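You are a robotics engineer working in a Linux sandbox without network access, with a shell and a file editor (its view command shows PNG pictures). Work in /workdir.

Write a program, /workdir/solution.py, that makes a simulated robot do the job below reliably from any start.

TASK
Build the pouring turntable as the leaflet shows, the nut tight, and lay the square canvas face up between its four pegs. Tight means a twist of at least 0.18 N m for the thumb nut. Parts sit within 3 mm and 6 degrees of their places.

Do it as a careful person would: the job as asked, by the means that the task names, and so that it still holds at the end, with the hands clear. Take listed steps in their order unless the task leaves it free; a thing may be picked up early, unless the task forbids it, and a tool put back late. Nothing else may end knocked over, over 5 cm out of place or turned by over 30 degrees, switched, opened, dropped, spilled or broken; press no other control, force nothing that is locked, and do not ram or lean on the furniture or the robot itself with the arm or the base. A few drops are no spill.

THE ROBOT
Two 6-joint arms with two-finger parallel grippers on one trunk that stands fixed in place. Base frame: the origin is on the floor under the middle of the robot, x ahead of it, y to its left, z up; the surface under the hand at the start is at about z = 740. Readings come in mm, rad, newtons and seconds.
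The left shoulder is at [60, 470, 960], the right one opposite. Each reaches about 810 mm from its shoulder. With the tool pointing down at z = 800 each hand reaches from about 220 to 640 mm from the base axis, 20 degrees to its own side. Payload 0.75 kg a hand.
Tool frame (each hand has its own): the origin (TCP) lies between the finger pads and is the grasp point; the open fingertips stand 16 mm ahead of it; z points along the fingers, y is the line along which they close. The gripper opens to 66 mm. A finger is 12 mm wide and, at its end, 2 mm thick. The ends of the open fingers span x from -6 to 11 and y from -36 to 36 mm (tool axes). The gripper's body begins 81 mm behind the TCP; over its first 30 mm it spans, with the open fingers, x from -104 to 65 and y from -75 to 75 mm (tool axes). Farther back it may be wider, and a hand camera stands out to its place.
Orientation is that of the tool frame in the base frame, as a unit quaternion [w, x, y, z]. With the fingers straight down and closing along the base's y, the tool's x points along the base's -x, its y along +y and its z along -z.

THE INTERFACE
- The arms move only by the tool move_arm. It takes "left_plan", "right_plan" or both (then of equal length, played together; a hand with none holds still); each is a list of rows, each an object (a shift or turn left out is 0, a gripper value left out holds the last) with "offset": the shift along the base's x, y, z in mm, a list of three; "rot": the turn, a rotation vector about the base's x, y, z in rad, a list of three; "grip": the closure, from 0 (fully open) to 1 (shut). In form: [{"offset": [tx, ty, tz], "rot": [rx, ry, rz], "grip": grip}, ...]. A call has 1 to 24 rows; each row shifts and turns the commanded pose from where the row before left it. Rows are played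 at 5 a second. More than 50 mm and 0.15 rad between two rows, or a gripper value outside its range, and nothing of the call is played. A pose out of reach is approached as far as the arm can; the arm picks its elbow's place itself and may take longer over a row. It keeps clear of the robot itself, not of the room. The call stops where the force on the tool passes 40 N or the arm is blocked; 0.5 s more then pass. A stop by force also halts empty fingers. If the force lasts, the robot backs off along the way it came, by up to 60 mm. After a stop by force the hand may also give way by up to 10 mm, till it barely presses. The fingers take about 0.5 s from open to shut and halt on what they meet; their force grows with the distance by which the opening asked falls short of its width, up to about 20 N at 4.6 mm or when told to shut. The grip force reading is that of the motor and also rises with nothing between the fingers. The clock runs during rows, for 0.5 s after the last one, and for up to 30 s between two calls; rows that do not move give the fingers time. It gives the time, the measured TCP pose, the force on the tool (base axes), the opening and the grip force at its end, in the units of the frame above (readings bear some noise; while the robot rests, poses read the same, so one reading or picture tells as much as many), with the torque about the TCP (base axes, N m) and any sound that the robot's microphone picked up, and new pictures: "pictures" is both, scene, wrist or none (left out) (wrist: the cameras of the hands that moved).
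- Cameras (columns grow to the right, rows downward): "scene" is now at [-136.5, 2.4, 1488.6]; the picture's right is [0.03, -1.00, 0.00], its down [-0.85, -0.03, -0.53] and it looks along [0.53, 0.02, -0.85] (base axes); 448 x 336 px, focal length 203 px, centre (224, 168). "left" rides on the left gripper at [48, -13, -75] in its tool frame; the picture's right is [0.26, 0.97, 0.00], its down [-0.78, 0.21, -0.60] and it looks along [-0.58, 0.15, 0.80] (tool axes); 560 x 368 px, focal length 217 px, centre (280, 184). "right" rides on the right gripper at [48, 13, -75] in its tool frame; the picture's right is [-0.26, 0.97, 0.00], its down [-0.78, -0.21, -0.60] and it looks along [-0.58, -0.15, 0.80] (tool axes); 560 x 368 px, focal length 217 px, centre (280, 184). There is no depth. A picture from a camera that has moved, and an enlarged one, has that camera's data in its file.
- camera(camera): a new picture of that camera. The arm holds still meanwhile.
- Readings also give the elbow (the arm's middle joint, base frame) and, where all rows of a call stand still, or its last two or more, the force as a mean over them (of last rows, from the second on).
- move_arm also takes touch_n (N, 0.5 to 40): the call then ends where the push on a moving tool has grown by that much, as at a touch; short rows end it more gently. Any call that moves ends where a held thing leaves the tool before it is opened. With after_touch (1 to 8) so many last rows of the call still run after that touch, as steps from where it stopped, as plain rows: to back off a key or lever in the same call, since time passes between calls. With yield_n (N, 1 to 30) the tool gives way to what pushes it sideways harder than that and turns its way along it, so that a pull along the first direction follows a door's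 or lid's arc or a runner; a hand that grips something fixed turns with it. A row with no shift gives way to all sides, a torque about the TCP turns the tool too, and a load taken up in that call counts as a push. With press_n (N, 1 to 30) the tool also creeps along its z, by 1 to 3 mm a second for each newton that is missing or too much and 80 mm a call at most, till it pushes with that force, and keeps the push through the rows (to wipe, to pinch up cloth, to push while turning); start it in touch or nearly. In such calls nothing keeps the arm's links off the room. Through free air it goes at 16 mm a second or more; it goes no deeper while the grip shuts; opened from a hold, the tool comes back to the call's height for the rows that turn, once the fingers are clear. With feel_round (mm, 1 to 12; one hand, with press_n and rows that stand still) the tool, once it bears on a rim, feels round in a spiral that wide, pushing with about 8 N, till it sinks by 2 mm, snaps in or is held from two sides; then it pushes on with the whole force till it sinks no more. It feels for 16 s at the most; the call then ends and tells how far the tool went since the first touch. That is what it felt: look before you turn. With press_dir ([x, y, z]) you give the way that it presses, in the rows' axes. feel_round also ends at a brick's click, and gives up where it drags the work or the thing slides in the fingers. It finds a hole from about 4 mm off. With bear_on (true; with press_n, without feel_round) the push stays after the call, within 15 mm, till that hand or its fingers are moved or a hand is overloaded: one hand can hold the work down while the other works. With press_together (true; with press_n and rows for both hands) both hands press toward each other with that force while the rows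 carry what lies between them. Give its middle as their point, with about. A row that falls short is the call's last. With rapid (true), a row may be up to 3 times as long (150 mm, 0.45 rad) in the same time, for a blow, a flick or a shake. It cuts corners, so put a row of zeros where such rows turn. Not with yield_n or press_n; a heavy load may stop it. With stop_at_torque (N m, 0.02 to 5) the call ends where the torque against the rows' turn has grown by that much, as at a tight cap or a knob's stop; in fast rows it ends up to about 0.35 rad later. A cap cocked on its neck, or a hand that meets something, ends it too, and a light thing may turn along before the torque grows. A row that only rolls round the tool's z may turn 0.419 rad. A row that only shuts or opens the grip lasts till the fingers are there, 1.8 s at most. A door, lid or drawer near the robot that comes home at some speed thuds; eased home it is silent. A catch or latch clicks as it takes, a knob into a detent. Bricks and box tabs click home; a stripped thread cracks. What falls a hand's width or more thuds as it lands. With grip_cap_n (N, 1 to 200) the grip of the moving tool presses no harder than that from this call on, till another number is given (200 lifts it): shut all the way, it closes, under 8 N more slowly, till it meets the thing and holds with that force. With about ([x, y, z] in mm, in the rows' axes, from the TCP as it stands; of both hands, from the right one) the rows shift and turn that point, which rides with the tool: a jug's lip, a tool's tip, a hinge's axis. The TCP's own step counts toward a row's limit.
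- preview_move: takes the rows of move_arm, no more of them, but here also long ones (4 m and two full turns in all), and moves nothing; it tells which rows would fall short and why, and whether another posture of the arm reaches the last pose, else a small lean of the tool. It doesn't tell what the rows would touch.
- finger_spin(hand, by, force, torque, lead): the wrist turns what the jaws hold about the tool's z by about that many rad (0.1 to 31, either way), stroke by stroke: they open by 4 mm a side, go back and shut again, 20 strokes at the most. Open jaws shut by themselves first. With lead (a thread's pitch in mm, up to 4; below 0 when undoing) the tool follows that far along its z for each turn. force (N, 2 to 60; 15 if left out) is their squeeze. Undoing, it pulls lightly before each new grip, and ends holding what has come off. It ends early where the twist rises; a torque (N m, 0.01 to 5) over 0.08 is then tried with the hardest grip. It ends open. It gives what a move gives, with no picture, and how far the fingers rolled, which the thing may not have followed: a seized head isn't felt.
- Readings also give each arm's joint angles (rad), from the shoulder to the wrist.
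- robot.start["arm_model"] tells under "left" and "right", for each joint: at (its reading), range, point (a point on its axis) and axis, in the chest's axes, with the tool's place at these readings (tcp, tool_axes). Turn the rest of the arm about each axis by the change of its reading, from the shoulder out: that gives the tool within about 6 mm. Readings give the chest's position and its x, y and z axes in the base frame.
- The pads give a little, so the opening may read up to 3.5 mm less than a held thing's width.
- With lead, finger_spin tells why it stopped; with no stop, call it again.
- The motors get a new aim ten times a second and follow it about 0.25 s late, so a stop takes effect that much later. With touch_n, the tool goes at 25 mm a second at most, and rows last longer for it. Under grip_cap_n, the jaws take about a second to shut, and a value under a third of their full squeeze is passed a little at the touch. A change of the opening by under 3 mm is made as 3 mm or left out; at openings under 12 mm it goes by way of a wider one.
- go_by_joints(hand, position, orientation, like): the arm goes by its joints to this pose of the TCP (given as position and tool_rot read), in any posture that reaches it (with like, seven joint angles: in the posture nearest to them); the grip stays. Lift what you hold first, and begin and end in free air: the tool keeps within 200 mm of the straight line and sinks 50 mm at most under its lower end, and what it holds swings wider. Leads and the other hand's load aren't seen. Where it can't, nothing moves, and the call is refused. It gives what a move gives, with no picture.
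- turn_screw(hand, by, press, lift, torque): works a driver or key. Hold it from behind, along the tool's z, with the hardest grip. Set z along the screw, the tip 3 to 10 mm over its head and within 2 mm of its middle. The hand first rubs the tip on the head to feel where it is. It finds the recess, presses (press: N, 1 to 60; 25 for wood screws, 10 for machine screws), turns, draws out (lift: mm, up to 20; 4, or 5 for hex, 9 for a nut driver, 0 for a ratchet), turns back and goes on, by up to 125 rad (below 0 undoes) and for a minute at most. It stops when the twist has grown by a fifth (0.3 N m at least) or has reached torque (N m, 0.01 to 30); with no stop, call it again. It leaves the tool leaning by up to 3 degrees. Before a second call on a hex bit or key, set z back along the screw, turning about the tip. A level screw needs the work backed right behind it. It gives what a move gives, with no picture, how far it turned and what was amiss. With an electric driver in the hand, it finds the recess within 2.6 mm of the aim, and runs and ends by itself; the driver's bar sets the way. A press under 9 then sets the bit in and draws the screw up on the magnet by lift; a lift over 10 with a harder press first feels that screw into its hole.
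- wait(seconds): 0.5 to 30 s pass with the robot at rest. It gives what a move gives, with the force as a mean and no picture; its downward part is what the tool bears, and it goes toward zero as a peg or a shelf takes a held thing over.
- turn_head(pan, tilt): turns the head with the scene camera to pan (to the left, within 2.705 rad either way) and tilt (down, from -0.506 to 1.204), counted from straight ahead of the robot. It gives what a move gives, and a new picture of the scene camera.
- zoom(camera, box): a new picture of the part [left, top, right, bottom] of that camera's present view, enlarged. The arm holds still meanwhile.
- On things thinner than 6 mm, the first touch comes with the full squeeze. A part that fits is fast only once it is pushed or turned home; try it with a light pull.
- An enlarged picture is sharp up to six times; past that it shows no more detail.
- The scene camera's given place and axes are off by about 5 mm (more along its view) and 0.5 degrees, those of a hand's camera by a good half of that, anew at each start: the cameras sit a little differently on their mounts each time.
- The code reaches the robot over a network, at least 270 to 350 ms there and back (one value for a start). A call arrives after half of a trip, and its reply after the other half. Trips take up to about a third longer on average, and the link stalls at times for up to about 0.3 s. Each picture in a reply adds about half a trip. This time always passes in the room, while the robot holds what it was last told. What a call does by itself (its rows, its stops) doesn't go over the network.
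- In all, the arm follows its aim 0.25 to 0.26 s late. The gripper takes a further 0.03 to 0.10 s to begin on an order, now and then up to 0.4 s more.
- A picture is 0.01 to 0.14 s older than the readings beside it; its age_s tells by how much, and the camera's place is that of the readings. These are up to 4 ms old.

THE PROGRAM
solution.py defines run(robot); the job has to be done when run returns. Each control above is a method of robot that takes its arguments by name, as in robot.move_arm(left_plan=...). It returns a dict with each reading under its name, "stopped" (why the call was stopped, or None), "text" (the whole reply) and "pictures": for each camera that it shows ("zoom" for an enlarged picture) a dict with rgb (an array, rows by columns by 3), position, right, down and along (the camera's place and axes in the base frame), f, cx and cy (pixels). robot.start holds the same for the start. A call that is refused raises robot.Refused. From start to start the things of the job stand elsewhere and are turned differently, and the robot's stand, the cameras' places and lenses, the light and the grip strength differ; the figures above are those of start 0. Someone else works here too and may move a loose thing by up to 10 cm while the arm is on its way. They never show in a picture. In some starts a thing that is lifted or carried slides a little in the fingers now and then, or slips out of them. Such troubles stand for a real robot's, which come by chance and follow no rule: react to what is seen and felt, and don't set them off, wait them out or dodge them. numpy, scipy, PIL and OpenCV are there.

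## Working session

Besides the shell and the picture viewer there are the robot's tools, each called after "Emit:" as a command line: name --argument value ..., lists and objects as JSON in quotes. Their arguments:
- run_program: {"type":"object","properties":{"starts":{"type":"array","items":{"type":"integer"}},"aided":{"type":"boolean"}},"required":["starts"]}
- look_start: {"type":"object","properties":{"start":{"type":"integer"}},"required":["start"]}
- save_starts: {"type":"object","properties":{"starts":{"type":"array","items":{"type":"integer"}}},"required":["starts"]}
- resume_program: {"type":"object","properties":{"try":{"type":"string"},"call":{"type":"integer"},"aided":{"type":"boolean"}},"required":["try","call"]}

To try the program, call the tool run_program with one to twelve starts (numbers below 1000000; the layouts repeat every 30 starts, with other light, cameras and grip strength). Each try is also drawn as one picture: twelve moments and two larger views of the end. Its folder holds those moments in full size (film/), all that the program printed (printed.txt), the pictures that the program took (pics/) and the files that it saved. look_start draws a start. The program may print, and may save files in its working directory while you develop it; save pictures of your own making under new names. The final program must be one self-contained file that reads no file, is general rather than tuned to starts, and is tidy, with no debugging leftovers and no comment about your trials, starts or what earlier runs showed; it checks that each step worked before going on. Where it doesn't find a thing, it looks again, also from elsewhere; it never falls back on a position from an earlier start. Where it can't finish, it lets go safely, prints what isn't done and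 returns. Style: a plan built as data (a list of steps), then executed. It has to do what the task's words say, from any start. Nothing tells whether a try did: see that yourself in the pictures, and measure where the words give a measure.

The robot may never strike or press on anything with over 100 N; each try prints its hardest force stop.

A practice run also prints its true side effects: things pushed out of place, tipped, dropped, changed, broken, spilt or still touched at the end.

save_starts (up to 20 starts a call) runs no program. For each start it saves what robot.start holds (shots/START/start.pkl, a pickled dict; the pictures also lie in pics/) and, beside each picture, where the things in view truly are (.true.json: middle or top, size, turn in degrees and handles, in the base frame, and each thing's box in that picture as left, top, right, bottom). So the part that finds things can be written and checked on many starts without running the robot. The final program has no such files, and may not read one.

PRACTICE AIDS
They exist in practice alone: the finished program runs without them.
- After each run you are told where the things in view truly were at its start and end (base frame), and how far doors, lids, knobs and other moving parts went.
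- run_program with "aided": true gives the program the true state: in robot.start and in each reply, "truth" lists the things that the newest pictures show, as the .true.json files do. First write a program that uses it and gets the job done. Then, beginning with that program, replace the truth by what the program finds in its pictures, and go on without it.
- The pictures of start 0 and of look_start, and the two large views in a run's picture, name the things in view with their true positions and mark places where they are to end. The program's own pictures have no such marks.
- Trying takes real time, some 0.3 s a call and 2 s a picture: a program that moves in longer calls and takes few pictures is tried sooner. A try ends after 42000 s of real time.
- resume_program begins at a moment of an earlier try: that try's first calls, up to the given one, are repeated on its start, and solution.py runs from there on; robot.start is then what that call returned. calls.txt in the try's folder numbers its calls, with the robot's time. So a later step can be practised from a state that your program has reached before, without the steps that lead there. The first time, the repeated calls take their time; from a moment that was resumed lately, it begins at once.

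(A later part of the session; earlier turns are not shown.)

```bash
cd /workdir && cat src/85_skills.py
```

```text
# ---------------------------------------------------------------- working

NUT_TORQUE, NUT_LEAD = 0.27, 1.25       # N m; mm a turn
STROKES, STROKE = 40, 2.6               # how many at the most; how far the wrist rolls to either side


class Builder:
    """The robot's skills at this bench."""

    def __init__(self, robot):
        self.robot, self.bench = robot, Bench(robot)
        self.world = self.bench.world

    # ------------------------------------------------------------ checking

    def see(self, hand, *things, close_up=False):
        """Looks at things, twice if need be, and fails if one is not where it should be.

        A part of the turntable may be hidden, so long as another part is made out.
        """
        for holder in self.bench.hands:
            if holder.held in things:
                self.check_grip(holder)
                self.world.loosen(holder.held, [0.3, 0, 0.3, 0.003, 0.01, 0.003], inverse(holder.held.local) @ pose(t=PAD))
        wanted = list(dict.fromkeys(one for thing in things for one in (thing.root, thing)))
        for zoomed in (close_up, not close_up):
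            matches = self.bench.look(hand, *wanted, close_up=zoomed)
            made_out = {thing.root for thing, match in matches.items() if match}
            lost = [thing for thing in things
                    if not (matches[thing] or matches[thing].seen < 0.4 and thing.root in made_out)]
            if not lost:
                return matches
        for thing in lost:
            if thing.parent is None or (thing.name == "peg" and thing.root is not thing):
                self.bench.forget(thing)
        raise Trouble(f"the {lost[0].name} is not where it should be")

    @staticmethod
    def grips(hand):
        return -5 < hand.arm.gap - GRIPS[hand.held.name].width < 2

    def check_grip(self, hand):
        if not self.grips(hand):
            raise Trouble(f"the {hand.held.name} is not in the fingers")

    def watch(self, things, distance, hands):
        """Brings the best of these hands to where its camera sees the things."""
        hand, where = plan_view(self.bench, hands, things, distance)
        self.bench.make_way(hand)
        self.bench.travel(hand, where, hand.OPEN)
        return hand

    def gauge(self, hand, thing, seat, yaws):
        """How high a thing stands in its seat, by a close look at it; None if it is not there."""
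        keyed, middle = bool(thing.shape.period), shift(z=thing.shape.face[2] / 2)
        spread = [0.3, 0.3, 2, 0.02, 0.02, 0.05 * keyed]
        guesses = [seat.place @ shift(z=z) @ turn_z(yaw) for z in np.arange(0, seat.depth + 2, 3) for yaw in yaws]
        self.world.put(thing, seat.base, guesses[0], [3, 3, 5, 0.03, 0.03, 0.1 * keyed], middle)
        try:
            self.see(hand, seat.base)
            self.bench.look(hand, thing, close_up=True)
        finally:
            self.bench.forget(thing)
        scores = []
        for guess in guesses:
            self.world.put(thing, seat.base, guess, spread, middle)
            match = self.world.fit(self.bench.view, thing, spread, commit=False)
            scores.append(match.score * bool(match))
        if max(scores) < 0.45:
            dlog('   gauge', thing.name, np.array(scores[:12]), 'NONE', tr(thing.name))
            self.bench.forget(thing)
            return None
        self.world.put(thing, seat.base, guesses[np.argmax(scores)], spread, middle)
        self.world.fit(self.bench.view, thing, spread)
        dlog('   gauge', thing.name, np.array(scores[:12]), seat.miss(thing), _err(thing))
        return seat.miss(thing)[2]

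    def find_in_seat(self, name, seat):
        """After a mishap: how high a part that was lost, or was let go there, stands in its seat; else None."""
        suspects = [thing for thing in self.bench.all(name) if not thing.known or apart(thing.pose, seat.pose) < 10]
        thing = max(suspects, key=lambda thing: thing.known, default=None)
        if thing is None or any(hand.held for hand in self.bench.hands):
            return None
        self.world.put(thing, seat.base, seat.place, np.zeros(6))
        try:
            hand = self.watch([thing], 110 + thing.shape.radius, self.bench.hands)
        finally:
            self.bench.forget(thing)
        return self.gauge(hand, thing, seat, np.arange(0, thing.shape.period, 0.1) if thing.shape.period else [0])

    # ------------------------------------------------------------ taking and putting

    def approach(self, hand, thing, hold, gap):
        """Brings the open hand down to a hold on a thing, by sight."""
        goal = lambda height: shift(z=height) @ thing.pose @ hold
        self.bench.make_way(hand)
        self.bench.travel(hand, goal(40), gap)
        self.see(hand, thing)
        hand.hover(goal(32))
        hand.go(goal(11))
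        hand.hover(goal(8))
        self.see(hand, thing)
        left = hand.settle(goal(0))
        if math.hypot(*left[:2]) > 3 or left[2] < -2.5:
            raise Trouble(f"the {hand.side} hand does not get to the {thing.name}")

    def slip_in(self, hand, thing, hold, gap):
        """Brings the open hand to a hold on a thing from the side, by sight."""
        goal = lambda distance: backed_off(thing.pose @ hold, distance)
        self.bench.travel(hand, shift(z=25) @ goal(55), gap)
        self.see(hand, thing)
        hand.go(goal(48))
        hand.hover(goal(42))
        self.see(hand, thing)
        hand.go(goal(4))
        hand.hover(goal(0))

    def pick(self, move):
        hand, thing = move.hand, move.thing
        self.approach(hand, thing, move.hold, GRIPS[thing.name].opening)
        off = apply(inverse(hand.tool.pose), apply(thing.pose @ move.hold, PAD)) - PAD
        self.grasp(move, shift(off[0], 0, off[2]), [0.8, 0.25, 0.6, 0.01, 0.03, 0.01])
        hand.rise(35)
        self.check_grip(hand)

    def grasp(self, move, off, spread, askew=0):
        """Shuts the fingers on a thing; askew is how much wider than itself it may at first hold them."""
        hand, thing = move.hand, move.thing
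        hand.set_gap(0)
        if not -5 < hand.arm.gap - GRIPS[thing.name].width < 2 + askew:
            hand.set_gap(max(hand.arm.gap + 10, GRIPS[thing.name].opening))
            raise Trouble(f"the {thing.name} is not between the fingers")
        hand.held, hand.hold = thing, move.hold
        self.world.put(thing, hand.tool, off @ inverse(move.hold), spread, move.hold @ pose(t=PAD))

    def aim(self, hand, seat):
        """Gives the tool's pose, as a function of the height at which the held thing is over its seat."""
        thing = hand.held
        cost, turn = plan_put(hand, thing, inverse(thing.local), seat)
        if math.isinf(cost):
            raise Trouble(f"the {thing.name} cannot be put down as it is held")
        return lambda height: shift(z=height) @ seat.pose @ turn @ inverse(thing.local)

    def lower(self, hand, seat, glide):
        """Lowers the held thing into its seat step by step; False if it meets something on the way.

        glide is the upward force that the arm's friction shows on a free way down.
        """
        offset = lambda: seat.pose[:3, 3] - hand.held.pose[:3, 3]
        heights = [-offset()[2]]
        dlog('   lower', round(glide))
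        while heights[-1] > seat.drop + 0.6:
            inside = heights[-1] < seat.depth - 4
            hand.trim(offset() * (0.3 if inside else 0.8), min(heights[-1] - seat.drop + 0.5, 5 if inside else 2.5))
            heights.append(-offset()[2])
            LOG[-1] += f' | {heights[-1]:.1f} e{np.linalg.norm(offset()[:2]):.1f} F{hand.arm.force[2]:.0f}'
            stuck = lambda steps, progress: len(heights) > steps and heights[-1 - steps] - heights[-1] < progress
            if hand.arm.force[2] > glide + (2 if stuck(1, 0.3) else 4.5) or stuck(5, 2):
                return heights[-1] < seat.home
        return True

    def insert(self, hand, seat, tries=4):
        """Carries the held thing to its seat and lowers it in."""
        thing, goal = hand.held, self.aim(hand, seat)
        both = [thing] if seat.base is None else [seat.base, thing]
        self.bench.make_way(hand)
        self.bench.travel(hand, goal(seat.depth + 30))
        for again in range(tries):
            if again:
                hand.rise(seat.depth + 30 - seat.miss(thing)[2])
            self.see(hand, *both, close_up=True)
            hand.go(goal(seat.depth + 12))
            glide = max(hand.arm.force[2], 1.0)
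            hand.hover(goal(seat.depth + 10))
            self.see(hand, *both, close_up=True)
            hand.settle(goal(seat.depth + 3), 0.6)
            went_in = self.lower(hand, seat, glide)
            if not went_in and seat.base is not None:
                hand.feel_in()
                dlog('   felt', seat.miss(thing))
                went_in = self.lower(hand, seat, glide)
            self.bench.let_spin(0.02)
            if went_in and seat.push:
                if self.push_home(hand, seat, goal(0), seat.push) < seat.depth - 3:
                    return
            elif went_in:
                self.see(hand, *both)
                miss = seat.miss(thing)
                dlog('   miss', miss)
                if miss[2] < seat.home + 0.5 and math.hypot(*miss[:2]) < 3:
                    return
        raise Trouble(f"the {thing.name} does not go into its place")

    def push_home(self, hand, seat, goal, force):
        """Pushes a part into a tight seat, following the seat as it gives; gives how far it stays out."""
        given = seat.pose @ seat.give
        self.bench.let_spin(0.05)
        return hand.push(given @ inverse(seat.pose) @ goal, -force * given[:3, 2])

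    def seat_in(self, thing, seat):
        """Takes a thing to be right in its seat, turned as it is."""
        keyed = bool(thing.shape.period)
        turn = turn_z(keyed * heading(inverse(seat.pose) @ thing.pose))
        if seat.base is None:
            self.world.put(thing, None, shift(*seat.miss(thing)[:2] @ seat.place[:2, :2].T) @ seat.place @ turn,
                           [3, 3, 0.3, 0.003, 0.003, 0.03 * keyed])
        else:
            self.world.put(thing, seat.base, seat.place @ turn, [0.2, 0.2, 2, 0.004, 0.004, 0.02 * keyed])

    def let_go(self, hand, seat):
        thing = hand.held
        hand.arm.relax()
        hand.set_gap(GRIPS[thing.name].opening)
        hand.held = None
        self.seat_in(thing, seat)

    def is_down(self, hand, thing, seat):
        """Whether a part lies right down in its seat."""
        height = self.gauge(hand, thing, seat, [heading(inverse(seat.pose) @ thing.pose) * bool(thing.shape.period)])
        if height is not None and height < 2:
            self.world.pin(thing, 2, seat.place[2, 3], 0.15)
            return True
        return False

    def put(self, hand, seat):
        """Puts the held thing into its seat, and checks from above that it lies there."""
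        thing = hand.held
        self.insert(hand, seat)
        self.let_go(hand, seat)
        hand.rise(seat.depth + 25)
        if seat.base is None:
            self.see(hand, thing)
        elif not self.is_down(hand, thing, seat):
            self.press_down(thing, seat)

    def press_down(self, thing, seat):
        """Pushes down a part that hangs in its seat, with a fingertip on either side of its middle."""
        dlog('press down')
        self.seat_in(thing, seat)
        room, gap, over = Room(self.world), 16, shift(z=seat.depth + 4)
        hold = tool_pose((0, 0, thing.shape.face[2] + 4))
        _, turn, hand = min((easiest(hand, room, hand.cloud(gap), seat.pose @ over, ALL_ROUND, hold) + (hand,)
                             for hand in self.bench.hands), key=lambda plan: plan[0])
        self.approach(hand, seat.base, seat.place @ over @ turn @ hold, gap)
        if seat.push:
            self.push_home(hand, seat, seat.pose @ turn @ hold, 1.3 * seat.push)
        else:
            hand.feel_in()
            self.bench.let_spin(0.05)
        hand.rise(seat.depth + 25)
        hand.set_gap(40)
        if not self.is_down(hand, thing, seat):
            raise Trouble(f"the {thing.name} is not right down")

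    def take(self, name, seat, leans=LEANS):
        """Takes up a loose thing of this name so that it can go into its seat; gives the hand."""
        for hand in self.bench.hands:
            if hand.held:
                return hand
        for _ in range(3):
            loose = [thing for thing in self.bench.all(name) if thing.known and thing.parent is None]
            if not loose:
                raise Trouble(f"no {name} is to be found")
            moves = [move for thing in loose if (move := plan_move(self.bench, thing, thing.pose, seat, leans))]
            if moves:
                move = min(moves, key=lambda move: move.cost)
                dlog('move', name, move.hand.side, round(move.cost, 2), 'lean', round(math.pi - tilt(move.hold), 2))
                self.pick(move)
                return move.hand
            if loose[0].shape.period and loose[0].pose[0, 3] < 280:
                self.drag_out(loose[0], seat)
            elif not self.relay(loose[0], seat, leans):
                break
        raise Trouble(f"the {name} cannot be brought to its place")

    def drag_out(self, arm, seat):
        """Draws a cross arm that lies too near the robot to be gripped out onto the table."""
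        hand, hold, way = plan_drag(self.bench, arm, seat)
        dlog('drag', hand.side, way)
        self.approach(hand, arm, shift(z=3) @ hold, 0)
        start = hand.tool.pose
        hand.nudge((0, 0, -4))
        hand.go(pose(t=way) @ hand.tool.pose, speed=5, press_n=3, press_dir=[0, 0, -1])
        hand.arm.relax()
        arm.local = pose(t=(hand.tool.pose[:3, 3] - start[:3, 3]) * (1, 1, 0)) @ arm.local
        self.world.loosen(arm, [4, 4, 0, 0, 0, 0.15])
        hand.rise(45)
        self.see(hand, arm)

    def relay(self, thing, seat, leans):
        """Sets a thing down where it can be gripped anew for its seat."""
        for stop in free_seats(self.bench, thing, seat.pose)[:40:2]:
            move = plan_move(self.bench, thing, stop.pose, seat, leans) and plan_move(self.bench, thing, thing.pose, stop)
            if move:
                dlog('relay', move.hand.side, stop.pose[:2, 3])
                self.pick(move)
                self.put(move.hand, stop)
                return True
        return False

    # ------------------------------------------------------------ the steps' skills

    def find_parts(self):
        self.bench.survey()
        if not self.bench["foot"].known:
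            raise Trouble("no foot is to be found")

    def mount(self, name, seat):
        height = self.find_in_seat(name, seat)
        thing = self.bench.occupant(name, seat)
        if height is None:
            self.put(self.take(name, seat), seat)
        elif height > 2 and thing.shape.period:
            self.world.hand_over(thing, None)
            self.put(self.take(name, seat), seat)
        elif height > 2:
            self.press_down(thing, seat)

    def slide_foot(self):
        """Slides the foot by its hub to where both hands can work on it."""
        foot, hub = self.bench["foot"], self.bench["hub"]
        for _ in range(3):
            shove = plan_shove(self.bench)
            if shove is None:
                return
            hand, hold, way = shove
            dlog('shove', hand.side, way)
            self.approach(hand, hub, hold, GRIPS["hub"].opening)
            start = hand.tool.pose
            try:
                hand.set_gap(0)
                hand.go(pose(t=way * (1 + 20 / np.linalg.norm(way))) @ start, speed=8)
            finally:
                hand.arm.relax()
                hand.set_gap(hand.OPEN)
                foot.local = pose(t=(hand.tool.pose[:3, 3] - start[:3, 3]) * (1, 1, 0)) @ foot.local
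                self.world.loosen(foot, [4, 4, 0, 0, 0, 0])
            hand.rise(45)
            self.see(hand, foot, hub)

    def screw_on(self, name, seat):
        """Sets the nut on the stud and screws it tight, while the other hand keeps the turntable still."""
        nut = self.bench[name]
        if self.find_in_seat(name, seat) is None:
            hand, start = self.take(name, seat, UPRIGHT), seat.place @ shift(z=seat.depth - 1)
            self.insert(hand, Seat(seat.base, start, depth=3, home=2.8, drop=-1), tries=1)
            self.let_go(hand, Seat(seat.base, start))
            hand.rise(35)
        move, (arm, hold) = plan_tightening(self.bench)
        hand, helper = move.hand, self.bench.other(move.hand)
        dlog('tighten', hand.side, round(move.cost, 2))
        self.approach(helper, arm, hold, BRACE_GAP)
        helper.set_gap(GRIPS[arm.name].width + 8)
        helper.gripper.makes_way = False
        self.approach(hand, nut, move.hold, GRIPS[name].opening)
        self.spin_tight(hand, nut, seat)
        hand.rise(35)
        if not self.is_down(hand, nut, seat):
            raise Trouble("the nut is not right down")
        helper.gripper.makes_way = True
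        helper.arm.relax()
        helper.set_gap(BRACE_GAP)
        self.bench.park(hand)
        helper.rise(40)
        self.bench.park(helper)

    def spin_tight(self, hand, nut, seat):
        """Turns the nut stroke by stroke, till two strokes in a row meet the full twist."""
        stops, height = 0, seat.miss(nut)[2]
        (_, hold), = holds(nut, UPRIGHT)
        for _ in range(STROKES):
            hand.set_gap(0)
            if hand.arm.gap < GRIPS["nut"].width - 5:
                raise Trouble("the nut is not between the fingers")
            start = hand.arm.q[5]
            stopped = hand.roll(STROKE, -NUT_LEAD, stop_at_torque=NUT_TORQUE)
            dlog('   stroke', round(hand.arm.q[5] - start, 2), stopped, 'T', hand.arm.torque, 'F', hand.arm.force, 'gap', hand.arm.gap, 'tool', seat.miss(hand.tool))
            height = max(0, height - NUT_LEAD * (hand.arm.q[5] - start) / (2 * math.pi))
            stops = stops + 1 if stopped else 0
            hand.arm.relax()
            hand.set_gap(GRIPS["nut"].opening)
            hand.held = None
            self.world.put(nut, seat.base, seat.place @ shift(z=height), [0.2, 0.2, 1.0, 0.005, 0.005, 0])
            self.bench.let_spin(0.05)
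            if stops == 2:
                return
            hand.roll(max(-STROKE, hand.arm.q[5] - 1.5) if stopped else -STROKE)
            self.see(hand, nut, close_up=True)
            height = seat.miss(nut)[2]
            dlog('   nut', seat.miss(nut), tr('nut', 'hub', 'blue arm'), 'tool', seat.miss(hand.tool))
            goal = pose(t=nut.pose[:3, 3]) @ turn_z(heading(hand.tool.pose @ inverse(hold))) @ hold
            hand.hover(goal, 1.5)
            hand.settle(goal, 0.6)
        raise Trouble("the nut does not get tight")

    def take_canvas(self, seat):
        """Slips a hand over the canvas's edge and lifts it, with the other hand ready to watch its seat."""
        canvas = self.bench["canvas"]
        move, start = plan_canvas_move(self.bench, seat)
        hand = move.hand
        dlog('canvas', hand.side, round(move.cost, 2), start[:3, 3], start[:3, 2])
        self.slip_in(hand, canvas, start, hand.OPEN)
        level = shift(z=CANVAS_LIFT) @ canvas.pose @ move.hold
        self.grasp(move, np.eye(4), [3, 0.5, 4, 0.04, 0.06, 0.04], askew=15)
        hand.go(level, speed=6)
        self.check_grip(hand)
        return hand

    def lay_canvas(self, name, seat):
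        """Lowers the canvas between the pegs, as seen by both hands' cameras, and draws the hand out from under it."""
        canvas, pegs = self.bench[name], self.bench.all("peg")
        height = self.find_in_seat(name, seat)
        if height is not None and height < 2 and seat.twist(canvas) < 0.07:
            return
        if height is not None:
            self.world.hand_over(canvas, None)
        if not canvas.known:
            raise Trouble("no canvas is to be found")
        hand = next((hand for hand in self.bench.hands if hand.held), None) or plan_canvas_move(self.bench, seat)[0].hand
        watcher = self.watch(pegs, 250, [self.bench.other(hand)])
        watcher.gripper.makes_way = False
        self.see(watcher, seat.base, *pegs, close_up=True)
        if not hand.held:
            hand = self.take_canvas(seat)
        goal = self.aim(hand, seat)
        self.bench.travel(hand, goal(seat.depth + 25))
        for height in (seat.depth + 20, seat.depth + 6, seat.depth + 4, 8, 2):
            self.see(watcher, seat.base, canvas, close_up=True)
            self.see(hand, seat.base, canvas)
            dlog('   canvas', seat.miss(canvas), round(tilt(canvas.pose), 3), round(seat.twist(canvas), 3), hand.arm.force, tr('canvas'))
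            hand.hover(goal(height), 1.5)
        hand.nudge((0, 0, -3))
        self.see(watcher, seat.base, canvas, close_up=True)
        dlog('   canvas', seat.miss(canvas), round(tilt(canvas.pose), 3), round(seat.twist(canvas), 3), hand.arm.force, tr('canvas'))
        self.let_go(hand, seat)
        self.world.loosen(canvas, [1, 1, 0, 0.01, 0.01, 0.02])
        hand.go(backed_off(hand.tool.pose, 50))
        self.bench.park(hand)
        if not self.is_down(watcher, canvas, seat) or seat.twist(canvas) > 0.07:
            raise Trouble("the canvas is not right down")
        dlog('   canvas', seat.miss(canvas), round(tilt(canvas.pose), 3), round(seat.twist(canvas), 3), tr('canvas'))
        watcher.gripper.makes_way = True
        self.bench.park(watcher)

    # ------------------------------------------------------------ after a mishap

    def set_down(self, hand):
        """Puts whatever a hand holds on the bare table, or the canvas on its stand, by touch."""
        thing = hand.held
        self.world.put(thing, hand.tool, inverse(hand.hold), np.zeros(6))
        stops = [Seat(None, self.bench.stand.pose @ shift(z=40), turns=QUARTER_TURNS)] if thing.name == "canvas" else \
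            free_seats(self.bench, thing, hand.tool.pose)
        stop = next((stop for stop in stops if plan_put(hand, thing, inverse(thing.local), stop)[0] < BARELY), None)
        if stop is None:
            raise Trouble(f"there is no place to put the {thing.name} down")
        goal = self.aim(hand, stop)
        self.bench.travel(hand, goal(70))
        hand.go(goal(20 + 0.3 * thing.shape.radius))
        self.lower(hand, stop, max(hand.arm.force[2], 1.0))
        self.let_go(hand, stop)
        hand.withdraw()
        self.bench.forget(thing)

    def is_caught(self, thing):
        """Whether this is the nut on its stud or a peg in its hole, so that lifting it might lift the turntable."""
        x, y, z = apply(inverse(self.bench["hub"].pose), thing.pose[:3, 3])
        return (thing.name == "nut" and math.hypot(x, y) < 4 and z < SHAPES["hub"].height + 3.5
                or thing.name == "peg" and abs(math.hypot(x, y) - HOLE_REACH) < 7 and 15 < z < 36)

    def clear_hands(self, empty):
        """Takes both hands out of the work; with empty, they put down what they hold."""
        for hand in self.bench.hands:
            hand.arm.relax()
            if hand.held and (hand.arm.gap < 3 or self.is_caught(hand.held)):
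                self.bench.forget(hand.held)
                hand.held = None
            if not hand.held and hand.squeezing and hand.arm.gap >= 3:
                hand.set_gap(hand.arm.gap + 15)
            hand.withdraw()
            hand.gripper.makes_way = True
        for hand in self.bench.hands:
            if hand.held and (empty or not self.grips(hand)):
                self.bench.make_way(hand)
                self.set_down(hand)
        for hand in self.bench.hands:
            self.bench.park(hand)
```

```bash
cd /workdir && cat src/40_vision.py src/50_world.py; cat dev/build.sh dev/ckpt.py dev/main.py dev/rec.py dev/sub.py dev/sum.sh; cat dev/e1.py; ls dev
```

```text
# ---------------------------------------------------------------- pictures

def camera_pose(picture):
    u, _, v = np.linalg.svd(np.array([picture["right"], picture["down"], picture["along"]], float).T)
    return pose(u @ v, picture["position"])


METALS = ("grey", "brass")     # they mirror, so their colour may fail


def shows_colour(rgb, colour, strict):
    """Which of these colours, scaled so that the table is (140, 95, 65), belong to a class."""
    r, g, b = np.moveaxis(np.log(np.maximum(rgb, 2)), -1, 0)
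    red, warm, light = r - g, g - b, np.log(np.maximum(rgb.mean(-1), 2) / 100)
    wide = 0.17 if strict else 0.23
    neutral, golden = (np.abs(red - 0.05) < wide) & (np.abs(warm) < wide), warm - red > 0.45
    bright = light - 2.5 * (red - 0.35)
    return {"dark": lambda: (neutral | (light < -1)) & (light < (-0.25 if strict else 0.5)),
            "grey": lambda: neutral & (light > (-0.3 if strict else -1.0)),
            "white": lambda: neutral & (light > (0.3 if strict else 0.0)),
            "blue": lambda: red + warm < -0.4,
            "pink": lambda: red - warm > 0.5,
            "yellow": lambda: golden & (warm > 0.95) & (bright > 0) if strict else golden,
            "brass": lambda: golden & (bright < 0.1) if strict else warm - red > 0.2,
            "wood": lambda: (warm - red > (0.12 if strict else 0.06)) & (red > 0.1)}[colour]()


class View:
    """A picture together with the frame of the camera that took it."""

    def __init__(self, picture, camera):
        self.camera, self.rgb = camera, np.asarray(picture["rgb"], np.float32)
        self.focal, self.centre = picture["f"], np.array([picture["cx"], picture["cy"]]) - 0.5
        self.size = np.array(self.rgb.shape[1::-1])
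        self.smooth = cv2.GaussianBlur(self.rgb, (0, 0), 0.8)
        self.cache, self.gains = {}, np.ones(3)

    def project(self, points):
        """Pixels of points that are given in the camera's frame."""
        return self.centre + self.focal * points[:, :2] / np.maximum(points[:, 2:], 1.0)

    def shows(self, points, border=4):
        pixels = self.project(points)
        return (points[:, 2] > 20) & (pixels > border).all(1) & (pixels < self.size - 1 - border).all(1)

    def colours(self, points):
        """The colours at points of the base frame, which must be in the picture."""
        x, y = np.rint(self.project(apply(inverse(self.camera.pose), points))).astype(int).T
        return self.smooth[y, x] * self.gains

    def slopes(self, blur):
        if blur not in self.cache:
            image = cv2.GaussianBlur(self.rgb, (0, 0), blur) * blur / 8
            gx, gy = cv2.Sobel(image, -1, 1, 0), cv2.Sobel(image, -1, 0, 1)
            self.cache[blur] = np.dstack([(gx * gx).sum(2), (gx * gy).sum(2), (gy * gy).sum(2)])
        return self.cache[blur]

    def edge_support(self, pixels, normals, blur):
        """How well each set of pixels lies on edges that run across the normals."""
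        x, y = np.moveaxis(np.clip(np.rint(pixels), 0, self.size - 1).astype(int), -1, 0)
        g = self.slopes(blur)[y, x]
        across = (g * np.c_[normals[:, 0] ** 2, 2 * normals.prod(1), normals[:, 1] ** 2]).sum(-1)
        along = g[..., 0] + g[..., 2] - across
        strength = np.maximum(np.sqrt(np.abs(across)) - np.sqrt(np.abs(along)), 0)
        return (strength / (strength + 6)).mean(-1)

    def nearest_edges(self, pixels, normals, spread):
        """The distance along each normal to the likeliest edge, and its weight."""
        steps = np.arange(-int(3 * spread + 3), int(3 * spread + 3) + 0.1, 0.5)
        tangents = np.c_[normals[:, 1], -normals[:, 0]]
        profile = 0
        for aside in (-1.5, 0, 1.5):
            at = ((pixels + aside * tangents)[:, None] + steps[:, None] * normals[:, None]).astype(np.float32)
            profile = profile + cv2.remap(self.smooth, at[..., 0], at[..., 1], cv2.INTER_LINEAR,
                                          borderMode=cv2.BORDER_REPLICATE) / 3
        slope = np.linalg.norm(profile[:, 2:] - profile[:, :-2], axis=2)
        a, b, c = slope[:, :-2], slope[:, 1:-1], slope[:, 2:]
        peak = (b >= a) & (b > c) & (b > 2)
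        distance = steps[2:-2] + 0.25 * (a - c) / np.minimum(a - 2 * b + c, -1e-6) * peak
        weight = peak * b / (b + 6) * np.exp(-0.5 * (distance / spread) ** 2)
        best = np.arange(len(pixels)), weight.argmax(1)
        return distance[best], weight[best]


# ---------------------------------------------------------------- the estimate of the world

class Frame:
    """A pose, known up to a twist in its own axes, that rides on a parent frame."""

    def __init__(self, world, parent, local, spread):
        self.world, self.parent, self.local = world, parent, local
        self.slots = world.add(self, spread)

    @property
    def pose(self):
        return self.local if self.parent is None else self.parent.pose @ self.local

    def jacobian(self):
        """How the frame moves, as a twist in the base frame, with each entry of the filter."""
        J = np.zeros((6, len(self.world.covariance))) if self.parent is None else self.parent.jacobian()
        J[:, self.slots] += adjoint(self.pose)
        return J

    def correct(self, change):
        self.local = self.local @ from_twist(change)


class Flange:
    """Where an arm truly ends: its base is shifted and its joints read off by fixed amounts."""

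    def __init__(self, world, arm):
        self.world, self.arm, self.local = world, arm, np.zeros(9)
        self.slots = world.add(self, [5, 5, 5, 0.012, 0.015, 0.025, 0.045, 0.045, 0.05])
        self.key = self.known = None

    def state(self):
        key = (self.arm.q.tobytes(), self.local.tobytes())
        if key != self.key:
            q, base = self.arm.q + self.local[3:], self.local[:3]
            self.key = key
            self.known = pose(t=base) @ self.arm.kinematics.tool(q), self.arm.kinematics.jacobian(q, -base)
        return self.known

    @property
    def pose(self):
        return self.state()[0]

    def jacobian(self):
        J = np.zeros((6, len(self.world.covariance)))
        J[:, self.slots] = np.c_[np.eye(6)[:, :3], self.state()[1]]
        return J

    def correct(self, change):
        self.local = self.local + change


class Thing(Frame):
    def __init__(self, world, name, shape, parent=None):
        super().__init__(world, parent, np.eye(4), np.zeros(6))
        self.name, self.shape, self.known = name, shape, parent is not None
        self.makes_way = parent is not None     # true of a gripper that is not busy

    @property
    def root(self):
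        """The lowest of the things that this one is mounted on."""
        return self.parent.root if isinstance(self.parent, Thing) else self


@dataclass
class Match:
    """How a thing's model fits a picture."""
    score: float = 0.0
    seen: float = 0.0       # the share of its edges that is in view
    surprise: float = 0.0   # how far it is from where it was expected, in standard deviations
    good: bool = False

    def __bool__(self):
        return bool(self.good)


class World:
    """The Kalman filter over all frames."""

    def __init__(self):
        self.frames, self.things, self.covariance = [], [], np.zeros((0, 0))

    def add(self, frame, spread):
        old = len(self.covariance)
        self.covariance = np.pad(self.covariance, (0, len(spread)))
        self.covariance[old:, old:] = np.diag(np.square(spread))
        self.frames.append(frame)
        if isinstance(frame, Thing):
            self.things.append(frame)
        return slice(old, old + len(spread))

    def loosen(self, frame, spread, axes=None):
        """Adds doubt about a frame; axes is the pose, in that frame, in which spread is meant."""
        A = np.eye(len(spread)) if axes is None else adjoint(axes)
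        self.covariance[frame.slots, frame.slots] += A @ np.diag(np.square(spread)) @ A.T

    def put(self, thing, parent, local, spread, axes=None):
        """Gives a thing a new place, forgetting the old one."""
        thing.parent, thing.local, thing.known = parent, local, True
        self.covariance[thing.slots] = self.covariance[:, thing.slots] = 0
        self.loosen(thing, spread, axes)

    def hand_over(self, thing, parent):
        """Lets a thing ride on another frame from where it is."""
        T, J = thing.pose, thing.jacobian()
        F = np.eye(len(self.covariance))
        F[thing.slots] = adjoint(inverse(T)) @ (J if parent is None else J - parent.jacobian())
        self.covariance = F @ self.covariance @ F.T
        thing.parent, thing.local = parent, T if parent is None else inverse(parent.pose) @ T

    def pin(self, thing, axis, value, spread):
        """Takes in that one coordinate of a thing on its parent is known."""
        column = self.covariance[:, thing.slots.start + axis]
        gain = column / (column[thing.slots.start + axis] + spread ** 2)
        self.covariance = self.covariance - np.outer(gain, column)
        self.restore(self.snapshot(), gain * (value - thing.local[axis, 3]))

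    def fade(self, frame, spread, keep):
        """Lets a frame's estimate fade toward none, with that spread."""
        frame.local = from_twist(keep * to_twist(frame.local))
        self.covariance[frame.slots] *= keep
        self.covariance[:, frame.slots] *= keep
        self.loosen(frame, np.array(spread) * math.sqrt(1 - keep ** 2))

    def snapshot(self):
        return [frame.local for frame in self.frames]

    def restore(self, snapshot, change=None):
        for frame, local in zip(self.frames, snapshot):
            frame.local = local
            if change is not None:
                frame.correct(change[frame.slots])

    @staticmethod
    def relative(thing, other):
        """How the thing moves against another frame, in its own axes, with each entry of the filter."""
        return adjoint(inverse(thing.pose)) @ (thing.jacobian() - other.jacobian())

    def in_sight(self, view, points, skip=()):
        """Which points of the base frame are in the picture and not behind something."""
        camera = view.camera.pose
        visible = view.shows(apply(inverse(camera), points))
        for other in self.things:
            if other in skip or not other.known or not visible.any():
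                continue
            back = inverse(other.pose)
            near, eye = apply(back, points[visible]), apply(back, camera[:3, 3])
            rays = eye - near
            share = np.clip(-(near * rays).sum(1) / (rays * rays).sum(1), 0, 1)
            if np.linalg.norm(near + share[:, None] * rays, axis=1).min() > other.shape.radius + other.shape.height:
                continue
            grow = 1.0 if other.name == "gripper" else -0.12
            visible[visible] = ~np.any([solid.hides(near, rays, grow) for solid in other.shape.solids], 0)
        return visible

    def outline(self, view, thing):
        """Points and tangents of the thing's edges that should be seen, and their share of all."""
        T = thing.pose
        eye = apply(inverse(T), view.camera.pose[:3, 3])
        density = view.focal / max(np.linalg.norm(eye), 30) / 4
        counts = [int(np.clip(edge.length * density, 4, 70)) for edge in thing.shape.edges]
        samples = [edge.sample((np.arange(n) + 0.5) / n, eye) for edge, n in zip(thing.shape.edges, counts)]
        points, tangents = (np.vstack(part) for part in zip(*samples))
        if thing.name == "gripper":
            facing = np.ones(len(points), bool)
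        else:
            facing = ~np.any([solid.hides(points, eye - points, -0.12) for solid in thing.shape.solids], 0)
        lengths = np.repeat([edge.length / n for edge, n in zip(thing.shape.edges, counts)], counts)[facing]
        points, tangents = points[facing], tangents[facing]
        visible = self.in_sight(view, apply(T, points), skip=[thing])
        return points[visible], tangents[visible], lengths[visible].sum() / (lengths.sum() + 1e-9)

    @staticmethod
    def linearise(view, M, points, tangents):
        """Pixels and normals of edge points, and how the pixels move with a twist of the thing."""
        at = apply(M, points)
        lens = np.zeros((len(at), 2, 3))
        lens[:, 0, 0] = lens[:, 1, 1] = 1
        lens[:, :, 2] = -at[:, :2] / at[:, 2:]
        lens = lens * (view.focal / at[:, 2])[:, None, None] @ M[:3, :3]
        along = np.einsum("nij,nj->ni", lens, tangents)
        normals = np.c_[-along[:, 1], along[:, 0]] / (np.linalg.norm(along, axis=1)[:, None] + 1e-9)
        motion = np.concatenate([lens, np.cross(points[:, None], lens)], axis=2)
        return view.project(at), normals, motion, np.einsum("ni,nij->nj", normals, motion)

    @staticmethod
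    def sweep(view, pixels, normals, motion, rows, doubt):
        """Searches the likely twists on a grid; gives the best and the grid's step in pixels."""
        values, vectors = np.linalg.eigh(doubt)
        root = vectors * np.sqrt(np.maximum(values, 0))
        _, spreads, ways = np.linalg.svd(rows @ root / math.sqrt(len(rows)), full_matrices=False)
        spreads, ways = spreads[:6], ways[:6]
        if spreads[0] < 1.5:
            return None, 0.0
        step = 1.5
        while np.prod(2 * np.floor(3.2 * spreads / step) + 1) > 6000:
            step *= 1.25
        ranges = [np.arange(-n, n + 1) * step / max(s, 1e-9)
                  for s, n in zip(spreads, np.floor(3.2 * spreads / step))]
        grid = np.stack(np.meshgrid(*ranges), -1).reshape(-1, len(ranges))
        grid = grid[np.linalg.norm(grid, axis=1) < 3.6]
        twists = grid @ ways @ root.T
        some = np.linspace(0, len(pixels) - 1, min(len(pixels), 200)).astype(int)
        moved = pixels[some] + np.einsum("nij,kj->kni", motion[some], twists)
        support = view.edge_support(moved, normals[some], min(6, max(1, round(step * 0.6))))
        return twists[(support - 0.006 * (grid ** 2).sum(1)).argmax()], step

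    def align(self, view, things):
        """Finds roughly how a camera stands, from all these things at once."""
        for _ in range(3):
            parts = []
            for thing in things:
                points, tangents, _ = self.outline(view, thing)
                if len(points) >= 8:
                    M, H = inverse(view.camera.pose) @ thing.pose, self.relative(thing, view.camera)
                    pixels, normals, motion, rows = self.linearise(view, M, points, tangents)
                    parts.append((pixels, normals, motion @ H, rows @ H))
            if len(parts) < 3:
                return
            pixels, normals, motion, rows = map(np.concatenate, zip(*parts))
            P = self.covariance
            if ((rows @ P) * rows).sum(1).mean() < 4 ** 2:
                return
            change, step = self.sweep(view, pixels, normals, motion, rows, P)
            information = rows.T @ rows / len(rows) / (0.7 * step) ** 2
            self.restore(self.snapshot(), change)
            P = np.linalg.solve(np.eye(len(P)) + P @ information, P)
< truncated lines 312-315 >
...""Fits the thing's edges to a picture and, if they fit, learns from it.

        search is the spread of the search in the thing's axes, if not that of the filter.
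        """
        points, tangents, seen = self.outline(view, thing)
        if len(points) < 12 or (seen < 0.15 and thing.parent is None):
            return Match()
        eye = apply(inverse(thing.pose), view.camera.pose[:3, 3])
        pixel = np.linalg.norm(eye) / view.focal
        size = min(thing.shape.radius, 40)
        slack = np.diag([0.05 ** 2 + (0.15 * pixel) ** 2] * 3 + [(0.1 / size) ** 2 + (0.3 * pixel / size) ** 2] * 3)
        slack[:3, :3] += np.outer(eye, eye) * ((0.02 ** 2 + (0.15 * pixel) ** 2) / size ** 2)
        slack += np.diag(np.square(view.camera.SLACK))
        before, P = self.snapshot(), self.covariance
        change, own = np.zeros(len(P)), np.zeros(6)
        H = self.relative(thing, view.camera)
        doubt = H @ P @ H.T + slack if search is None else np.diag(np.square(search))
        spreads, sweeps = [2.5, 1.8, 1.3, 1.0, 1.0], 3
        while spreads:
            M = inverse(view.camera.pose) @ thing.pose @ from_twist(own)
            pixels, normals, motion, rows = self.linearise(view, M, points, tangents)
            twist, step = self.sweep(view, pixels, normals, motion, rows, doubt) if sweeps else (None, 0)
            if twist is not None:
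                information = rows.T @ rows / len(rows) / (0.4 * step) ** 2
                pull = information @ twist
                doubt = doubt @ np.linalg.inv(np.eye(6) + information / 4 @ doubt)
                sweeps -= 1
            else:
                sweeps, spread = 0, spreads.pop(0)
                distance, weight = view.nearest_edges(pixels, normals, spread)
                information = rows.T @ (rows * weight[:, None]) / spread ** 2
                pull = rows.T @ (weight * distance) / spread ** 2
            H = self.relative(thing, view.camera)
            prior = H @ P @ H.T + slack
            gain = np.linalg.inv(np.eye(6) + information @ prior)
            push = gain @ (pull + information @ (H @ change + own))
            change, own = P @ H.T @ push, slack @ push
            self.restore(before, change)
            if sweeps or len(spreads) == 3:
                points, tangents, _ = self.outline(view, thing)
                if len(points) < 12:
                    self.restore(before)
                    return Match(seen=seen)
        match = Match(float(weight.mean()), seen, math.sqrt(max(push @ prior @ push, 0)))
        match.good = match.score > 0.33 and match.surprise < 6 and (search is None and thing.shape.colour in METALS
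                                                                    or self.has_colour(view, thing))
        if match.good and commit:
            P = P - P @ H.T @ gain @ information @ H @ P
            self.covariance = (P + P.T) / 2
        else:
            self.restore(before)
        return match

    def has_colour(self, view, thing):
        shape = thing.shape
        if not shape.colour or thing.name == "leaflet":
            return True
        x, y = np.mgrid[-1:1:11j, -1:1:11j].reshape(2, -1) * np.array(shape.face[:2])[:, None]
        on_face = shape.covers(x, y, -1.5) & (np.hypot(x, y) > shape.inner + 1)
        points = apply(thing.pose, np.c_[x, y, 0 * x + shape.face[2]][on_face])
        points = points[self.in_sight(view, points)]
        return len(points) < 6 or shows_colour(view.colours(points), shape.colour, False).mean() > 0.4

    def balance(self, view):
        """Sets a picture's colour gains by the bare table; False if too little of it is seen."""
        camera = view.camera.pose
        pixels = np.mgrid[0.05:0.95:24j, 0.05:0.95:16j].reshape(2, -1).T * view.size
        rays = np.c_[(pixels - view.centre) / view.focal, np.ones(len(pixels))] @ camera[:3, :3].T
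        rays = rays[rays[:, 2] < -0.1]
        points = camera[:3, 3] + rays * ((TABLE + 0.5 - camera[2, 3]) / rays[:, 2:])
        points = points[(np.abs(points[:, 0] - 410) < 210) & (np.abs(points[:, 1]) < 480)]
        points = points[self.in_sight(view, points)]
        if len(points) < 30:
            return False
        view.gains = np.ones(3)
        view.gains = np.array([140, 95, 65]) / np.maximum(np.median(view.colours(points), 0), 5)
        return True

    def candidates(self, view, thing, level):
        """Places at which a thing that stands on that level might be, by its colour, best first."""
        shape = thing.shape
        cell = 1.5 if shape.radius < 30 else 3.0
        x, y = np.mgrid[150:798:cell, -552:552:cell]
        points = np.stack([x, y, np.full(x.shape, level + shape.face[2] + 0.5)], -1)
        eye, stride = view.camera.pose[:3, 3], round(6 / cell)
        some = points[stride // 2::stride, stride // 2::stride]
        rays = some.reshape(-1, 3) - eye
        supports = [other for other in self.things if other.shape.colour == "wood"]
        valid = self.in_sight(view, eye + rays * (TABLE - eye[2]) / rays[:, 2:], skip=supports + [thing])
        valid &= view.focal > 0.42 * np.linalg.norm(rays, axis=1)
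        valid = np.kron(valid.reshape(some.shape[:2]), np.ones((stride, stride), bool)).ravel()
        points = points.reshape(-1, 3)
        valid[valid] = view.shows(apply(inverse(view.camera.pose), points[valid]))
        if valid.sum() < 50:
            return []
        hit = np.zeros(x.size, np.float32)
        hit[valid] = shows_colour(view.colours(points[valid]), shape.colour, True)
        if hit.sum() * cell ** 2 < 0.5 * shape.face[0] * shape.face[1]:
            return []
        hit, valid = hit.reshape(x.shape), valid.reshape(x.shape).astype(np.float32)
        rim = min(20, 0.3 * shape.radius + 3)
        half = int((shape.radius + 2 * rim) / cell)
        u, v = np.mgrid[-half:half + 1, -half:half + 1] * cell
        best, yaws = np.full(x.shape, -1.0), np.zeros(x.shape)
        angles = np.arange(0, shape.period, 8 / shape.radius) if shape.period else [0.0]
        for yaw in np.arange(-0.5, 0.5, 0.03) if thing.name == "leaflet" else angles:
            a, b = u * math.cos(yaw) + v * math.sin(yaw), v * math.cos(yaw) - u * math.sin(yaw)
            inside = shape.covers(a, b) & (np.hypot(a, b) >= shape.inner)
            around = shape.covers(a, b, rim + 2) & ~shape.covers(a, b, 2)
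            if thing.name == "leaflet":
                inside, around = inside & (a > 0), (inside & (a < -3)) | (around & (a > 0) & (a < shape.face[0]))
            (sum_in, seen_in), (sum_out, seen_out) = (
                [cv2.filter2D(image, -1, (mask / mask.sum()).astype(np.float32), borderType=cv2.BORDER_CONSTANT)
                 for image in (hit, valid)] for mask in (inside, around))
            score = sum_in / (seen_in + 0.03) - 0.8 * sum_out / (seen_out + 0.03)
            score = np.where(seen_in > 0.45, score, -1)
            yaws[score > best] = yaw
            best = np.maximum(best, score)
        found = []
        while len(found) < 4 and best.max() > 0.3:
            at = np.unravel_index(best.argmax(), best.shape)
            found.append(shift(x[at], y[at], level) @ turn_z(yaws[at]))
            best[np.hypot(x - x[at], y - y[at]) < shape.radius] = -1
        return found


#!/bin/bash
# build.sh "extra python" [experiment file]
cd /workdir; cat src/*.py dev/rec.py dev/ckpt.py dev/main.py $2 > solution.py; echo "$1" >> solution.py; python3 -c "import solution" && python3 -m pyflakes solution.py 2>/dev/null | head

# ---- checkpoints
def _ckpt_classes(): return {v:k for k,v in globals().items() if isinstance(v,type) and v.__module__==Builder.__module__}
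def ckpt_save(builder,file):
    classes=_ckpt_classes();shapes={id(v):k for k,v in SHAPES.items()}
    class P(_pickle.Pickler):
        def persistent_id(s,o):
            if o is builder.robot: return ('robot','')
            if isinstance(o,type) and o in classes: return ('cls',classes[o])
            if id(o) in shapes: return ('shape',shapes[id(o)])
            if isinstance(o,np.ndarray) and o.size>300000: return ('none','')
            if isinstance(o,View) and o is getattr(builder.bench,'view',None): return ('none','')
    with open(file,'wb') as f: P(f).dump(builder)
def ckpt_load(robot,file):
    class U(_pickle.Unpickler):
        def persistent_load(s,p): return {'robot':lambda:robot,'cls':lambda:globals()[p[1]],'shape':lambda:SHAPES[p[1]],'none':lambda:None}[p[0]]()
    with open(file,'rb') as f: return U(f).load()
CKPT_DIR='.';CALL0=0
_carry_out=Step.carry_out
def carry_out(self,builder):
    ckpt_save(builder,f'{CKPT_DIR}/state_{CALL0+len(REC.log)-1}_{PLAN0.index(self)}.pkl');_carry_out(self,builder)
PLAN0=[type('I',(),{'s':s,'__eq__':lambda a,b:a.s is b})() for s in PLAN]
Step.carry_out=carry_out
_run=run
RESUME=None;EXPERIMENT=None;UPTO=99
def run(robot):
    import traceback,glob
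    global CALL0
    robot=Rec(robot);t0=_time.process_time()
    try:
        first=0
        if RESUME:
            file,=glob.glob('/workdir/runs/%s/state_%d_%s.pkl'%(RESUME+('*',))[:3]);first=int(file[:-4].split('_')[-1]);CALL0=RESUME[1]
            loaded=ckpt_load(robot,file);Builder.__init__=lambda s,r:s.__dict__.update(loaded.__dict__)
        PLAN[:]=PLAN[first:UPTO]
        EXPERIMENT(Builder(robot)) if EXPERIMENT else _run(robot)
    except Exception as e:
        dlog(traceback.format_exc());print('CRASH',repr(e))
    finally: print('cpu %.0f'%(_time.process_time()-t0));robot.save()

# ---- development recorder
import pickle as _pickle, time as _time
np.set_printoptions(linewidth=200,suppress=True,precision=2)
LOG=[]
def dlog(*a): LOG.append(' '.join(str(x) for x in a))
NAMES={'spindle foot':'foot','square blank canvas':'canvas','blue cross arm':'blue arm','pink cross arm':'pink arm','peg block':'peg block','washer board':'washer board','turntable hub':'hub','thrust bearing':'bearing','canvas peg':'peg','steel washer':'washer','thumb nut':'nut','canvas stand block':'stand'}
class Rec:
    def __init__(s,robot):
        s._r=robot; s.start=robot.start; s.Refused=robot.Refused; s.log=[('start',{},robot.start)]; s.truth=[]; s.pics=0
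        global REC; REC=s
    def __getattr__(s,name):
        def f(**kw):
            r=getattr(s._r,name)(**kw)
            if r.get('pictures'): s.truth=r.get('truth') or []; s.pics+=1
            s.log.append((name,kw,{k:(v if k!='pictures' else {c:{a:b for a,b in p.items() if a!='rgb'} for c,p in v.items()}) for k,v in r.items()}))
            if r.get('stopped'): dlog(f'#{len(s.log)-1} STOPPED',r['stopped'])
            return r
        return f
    def save(s):
        _pickle.dump(s.log,open('log.pkl','wb'));open('log.txt','w').write('\n'.join(LOG)+'\n')
def _err(th):
    tr=REC.truth
    if isinstance(tr,dict): tr=tr.get('things',[])
    c=apply(th.pose,[0,0,th.shape.height/2])
    d=[c-np.array(t['centre']) for t in tr if NAMES.get(t['name'])==th.name]
    if not d: return ''
    return '(%.1f,%.1f,%.1f)'%tuple(min(d,key=np.linalg.norm))
_study=Bench.study
def study(self,view,wanted=()):
    m=_study(self,view,wanted)
    dlog(f'#{len(REC.log)-1} pic{REC.pics} {view.camera.name}:',', '.join(f"{'*' if t in wanted else ''}{t.name}{'' if x else '!'} {x.score:.2f}/{x.surprise:.1f}{_err(t) if t in wanted or t.name=='foot' else ''}" for t,x in m.items() if t in wanted or (x.seen and (not x or x.surprise>3 or t.name=='foot'))))
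    if OVERLAY: overlay(self.world,view,f'ov{REC.pics:03d}.jpg')
    return m
Bench.study=study
_discover=Bench.discover
def discover(self,views,thing):
    _discover(self,views,thing)
    dlog('  discover',thing.name,thing.pose[:3,3].round() if thing.known else None,_err(thing) if thing.known else '')
Bench.discover=discover
OVERLAY=True
def overlay(w,view,file):
    im=view.rgb.astype(np.uint8).copy()
    for t in w.things:
        if not t.known or not t.shape.edges: continue
        P,T,seen=w.outline(view,t)
        if len(P)<2: continue
        u,n,_,_=w.linearise(view,inverse(view.camera.pose)@t.pose,P,T);d,ww=view.nearest_edges(u,n,1.2)
        for a,b in zip(u,ww): cv2.circle(im,(int(round(a[0])),int(round(a[1]))),0,(0,255,0) if b>.25 else (255,0,0),-1)
    cv2.imwrite(file,im[...,::-1],[cv2.IMWRITE_JPEG_QUALITY,95,cv2.IMWRITE_JPEG_SAMPLING_FACTOR,cv2.IMWRITE_JPEG_SAMPLING_FACTOR_444])
def tr(*names):
    t=REC.truth
    if isinstance(t,dict): t=t.get('things',[])
    return ' '.join(f"{NAMES.get(x['name'])}:{[round(c) for c in x['centre']]} y{x['yaw']:.0f} t{x.get('tilt',0)}" for x in t if NAMES.get(x['name']) in names)
def sub(f,a,b):
    f='/workdir/src/'+f;s=open(f).read();assert s.count(a)==1,(f,a,s.count(a));open(f,'w').write(s.replace(a,b))
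def between(f,a,b,new):
    f='/workdir/src/'+f;s=open(f).read();i=s.index(a);j=s.index(b,i) if b else len(s);open(f,'w').write(s[:i]+new+s[j:])
#!/bin/bash
# sum.sh run : steps with troubles
for d in /workdir/runs/$1_start*; do echo "## $(basename $d): strokes $(grep -c '   stroke' $d/log.txt), press downs $(grep -c '^press down' $d/log.txt), felt $(grep -c '   felt' $d/log.txt)"
awk '/^== / && !/recover/{s=substr($0,4,40)} /^#[0-9]+/{c=$1} /TROUBLE|Error/{print "  " c " [" s "] " $0} /STOPPED/ && !/sank|twist|torque/{print "  " substr($0,1,110)} /^(relay|drag|shove)/{print "  " c " " $0}' $d/log.txt | cut -c1-190 | uniq | head -${2:-14}; done

def EXPERIMENT(B):
    b=B.bench
    for step in [s.s for s in PLAN0[8:12]]:
        seat=step.seat_on(b);thing=b.occupant('peg',seat)
        room, gap = Room(B.world), 16
        hold = tool_pose((0, 0, seat.depth + thing.shape.face[2] + 8))
        _, turn, hand = min((easiest(hand, room, hand.cloud(gap), seat.pose, ALL_ROUND, hold) + (hand,) for hand in b.hands), key=lambda plan: plan[0])
        B.approach(hand, seat.base, seat.place @ turn @ hold, gap)
        dlog('PEG',seat.pose[:3,3],hand.side,'turn',round(heading(turn),2))
        def note(tag):
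            B.robot.camera(camera=hand.side);t=REC.truth;t=t.get('things',[]) if isinstance(t,dict) else t
            p=min((x for x in t if x['name']=='canvas peg'),key=lambda x:apart(x['centre'],seat.pose[:3,3]),default=None)
            dlog('  ',tag,'tool',seat.miss(hand.tool),'F',hand.arm.force,'peg',p and (p['centre'],p['tilt']),tr('hub','foot'))
        note('start')
        for f in (4,8,12,16,20,25):
            hand.arm.play([{}]*8,press_n=f,press_dir=[0,0,-1]);note(f)
        hand.arm.relax();hand.rise(35);note('up');b.let_spin(0.1)
        B.see(hand,seat.base)
ba.pkl
base.py
build.sh
calls.py
ckpt.py
colours.pkl
ds_005_start0.pkl
ds_007_start1.pkl
ds_007_start2.pkl
ds_007_start3.pkl
ds_007_start9.pkl
e1.py
ex1.py
ex10.py
ex11.py
ex12.py
ex13.py
ex14.py
ex2.py
ex3.py
ex4.py
ex5.py
ex6.py
ex7.py
ex8.py
ex9.py
fake.py
fit0.py
lg.sh
main.py
mkckpt.py
mont.py
rec.py
replay.py
rows.pkl
show7.py
show7b.py
show7c.py
show7d.py
sub.py
sum.sh
t1.pkl
t1.py
t10.py
t11.py
t12.py
t13.py
t14.py
t15.py
t16.py
t17.py
t18.py
t19.py
t2.py
t20.py
t21.py
t22.py
t23.py
t3.py
t4.py
t5.py
t6.py
t7.py
t8.py
t9.py
truth.py
v1.py
v2.py
v3.py
```

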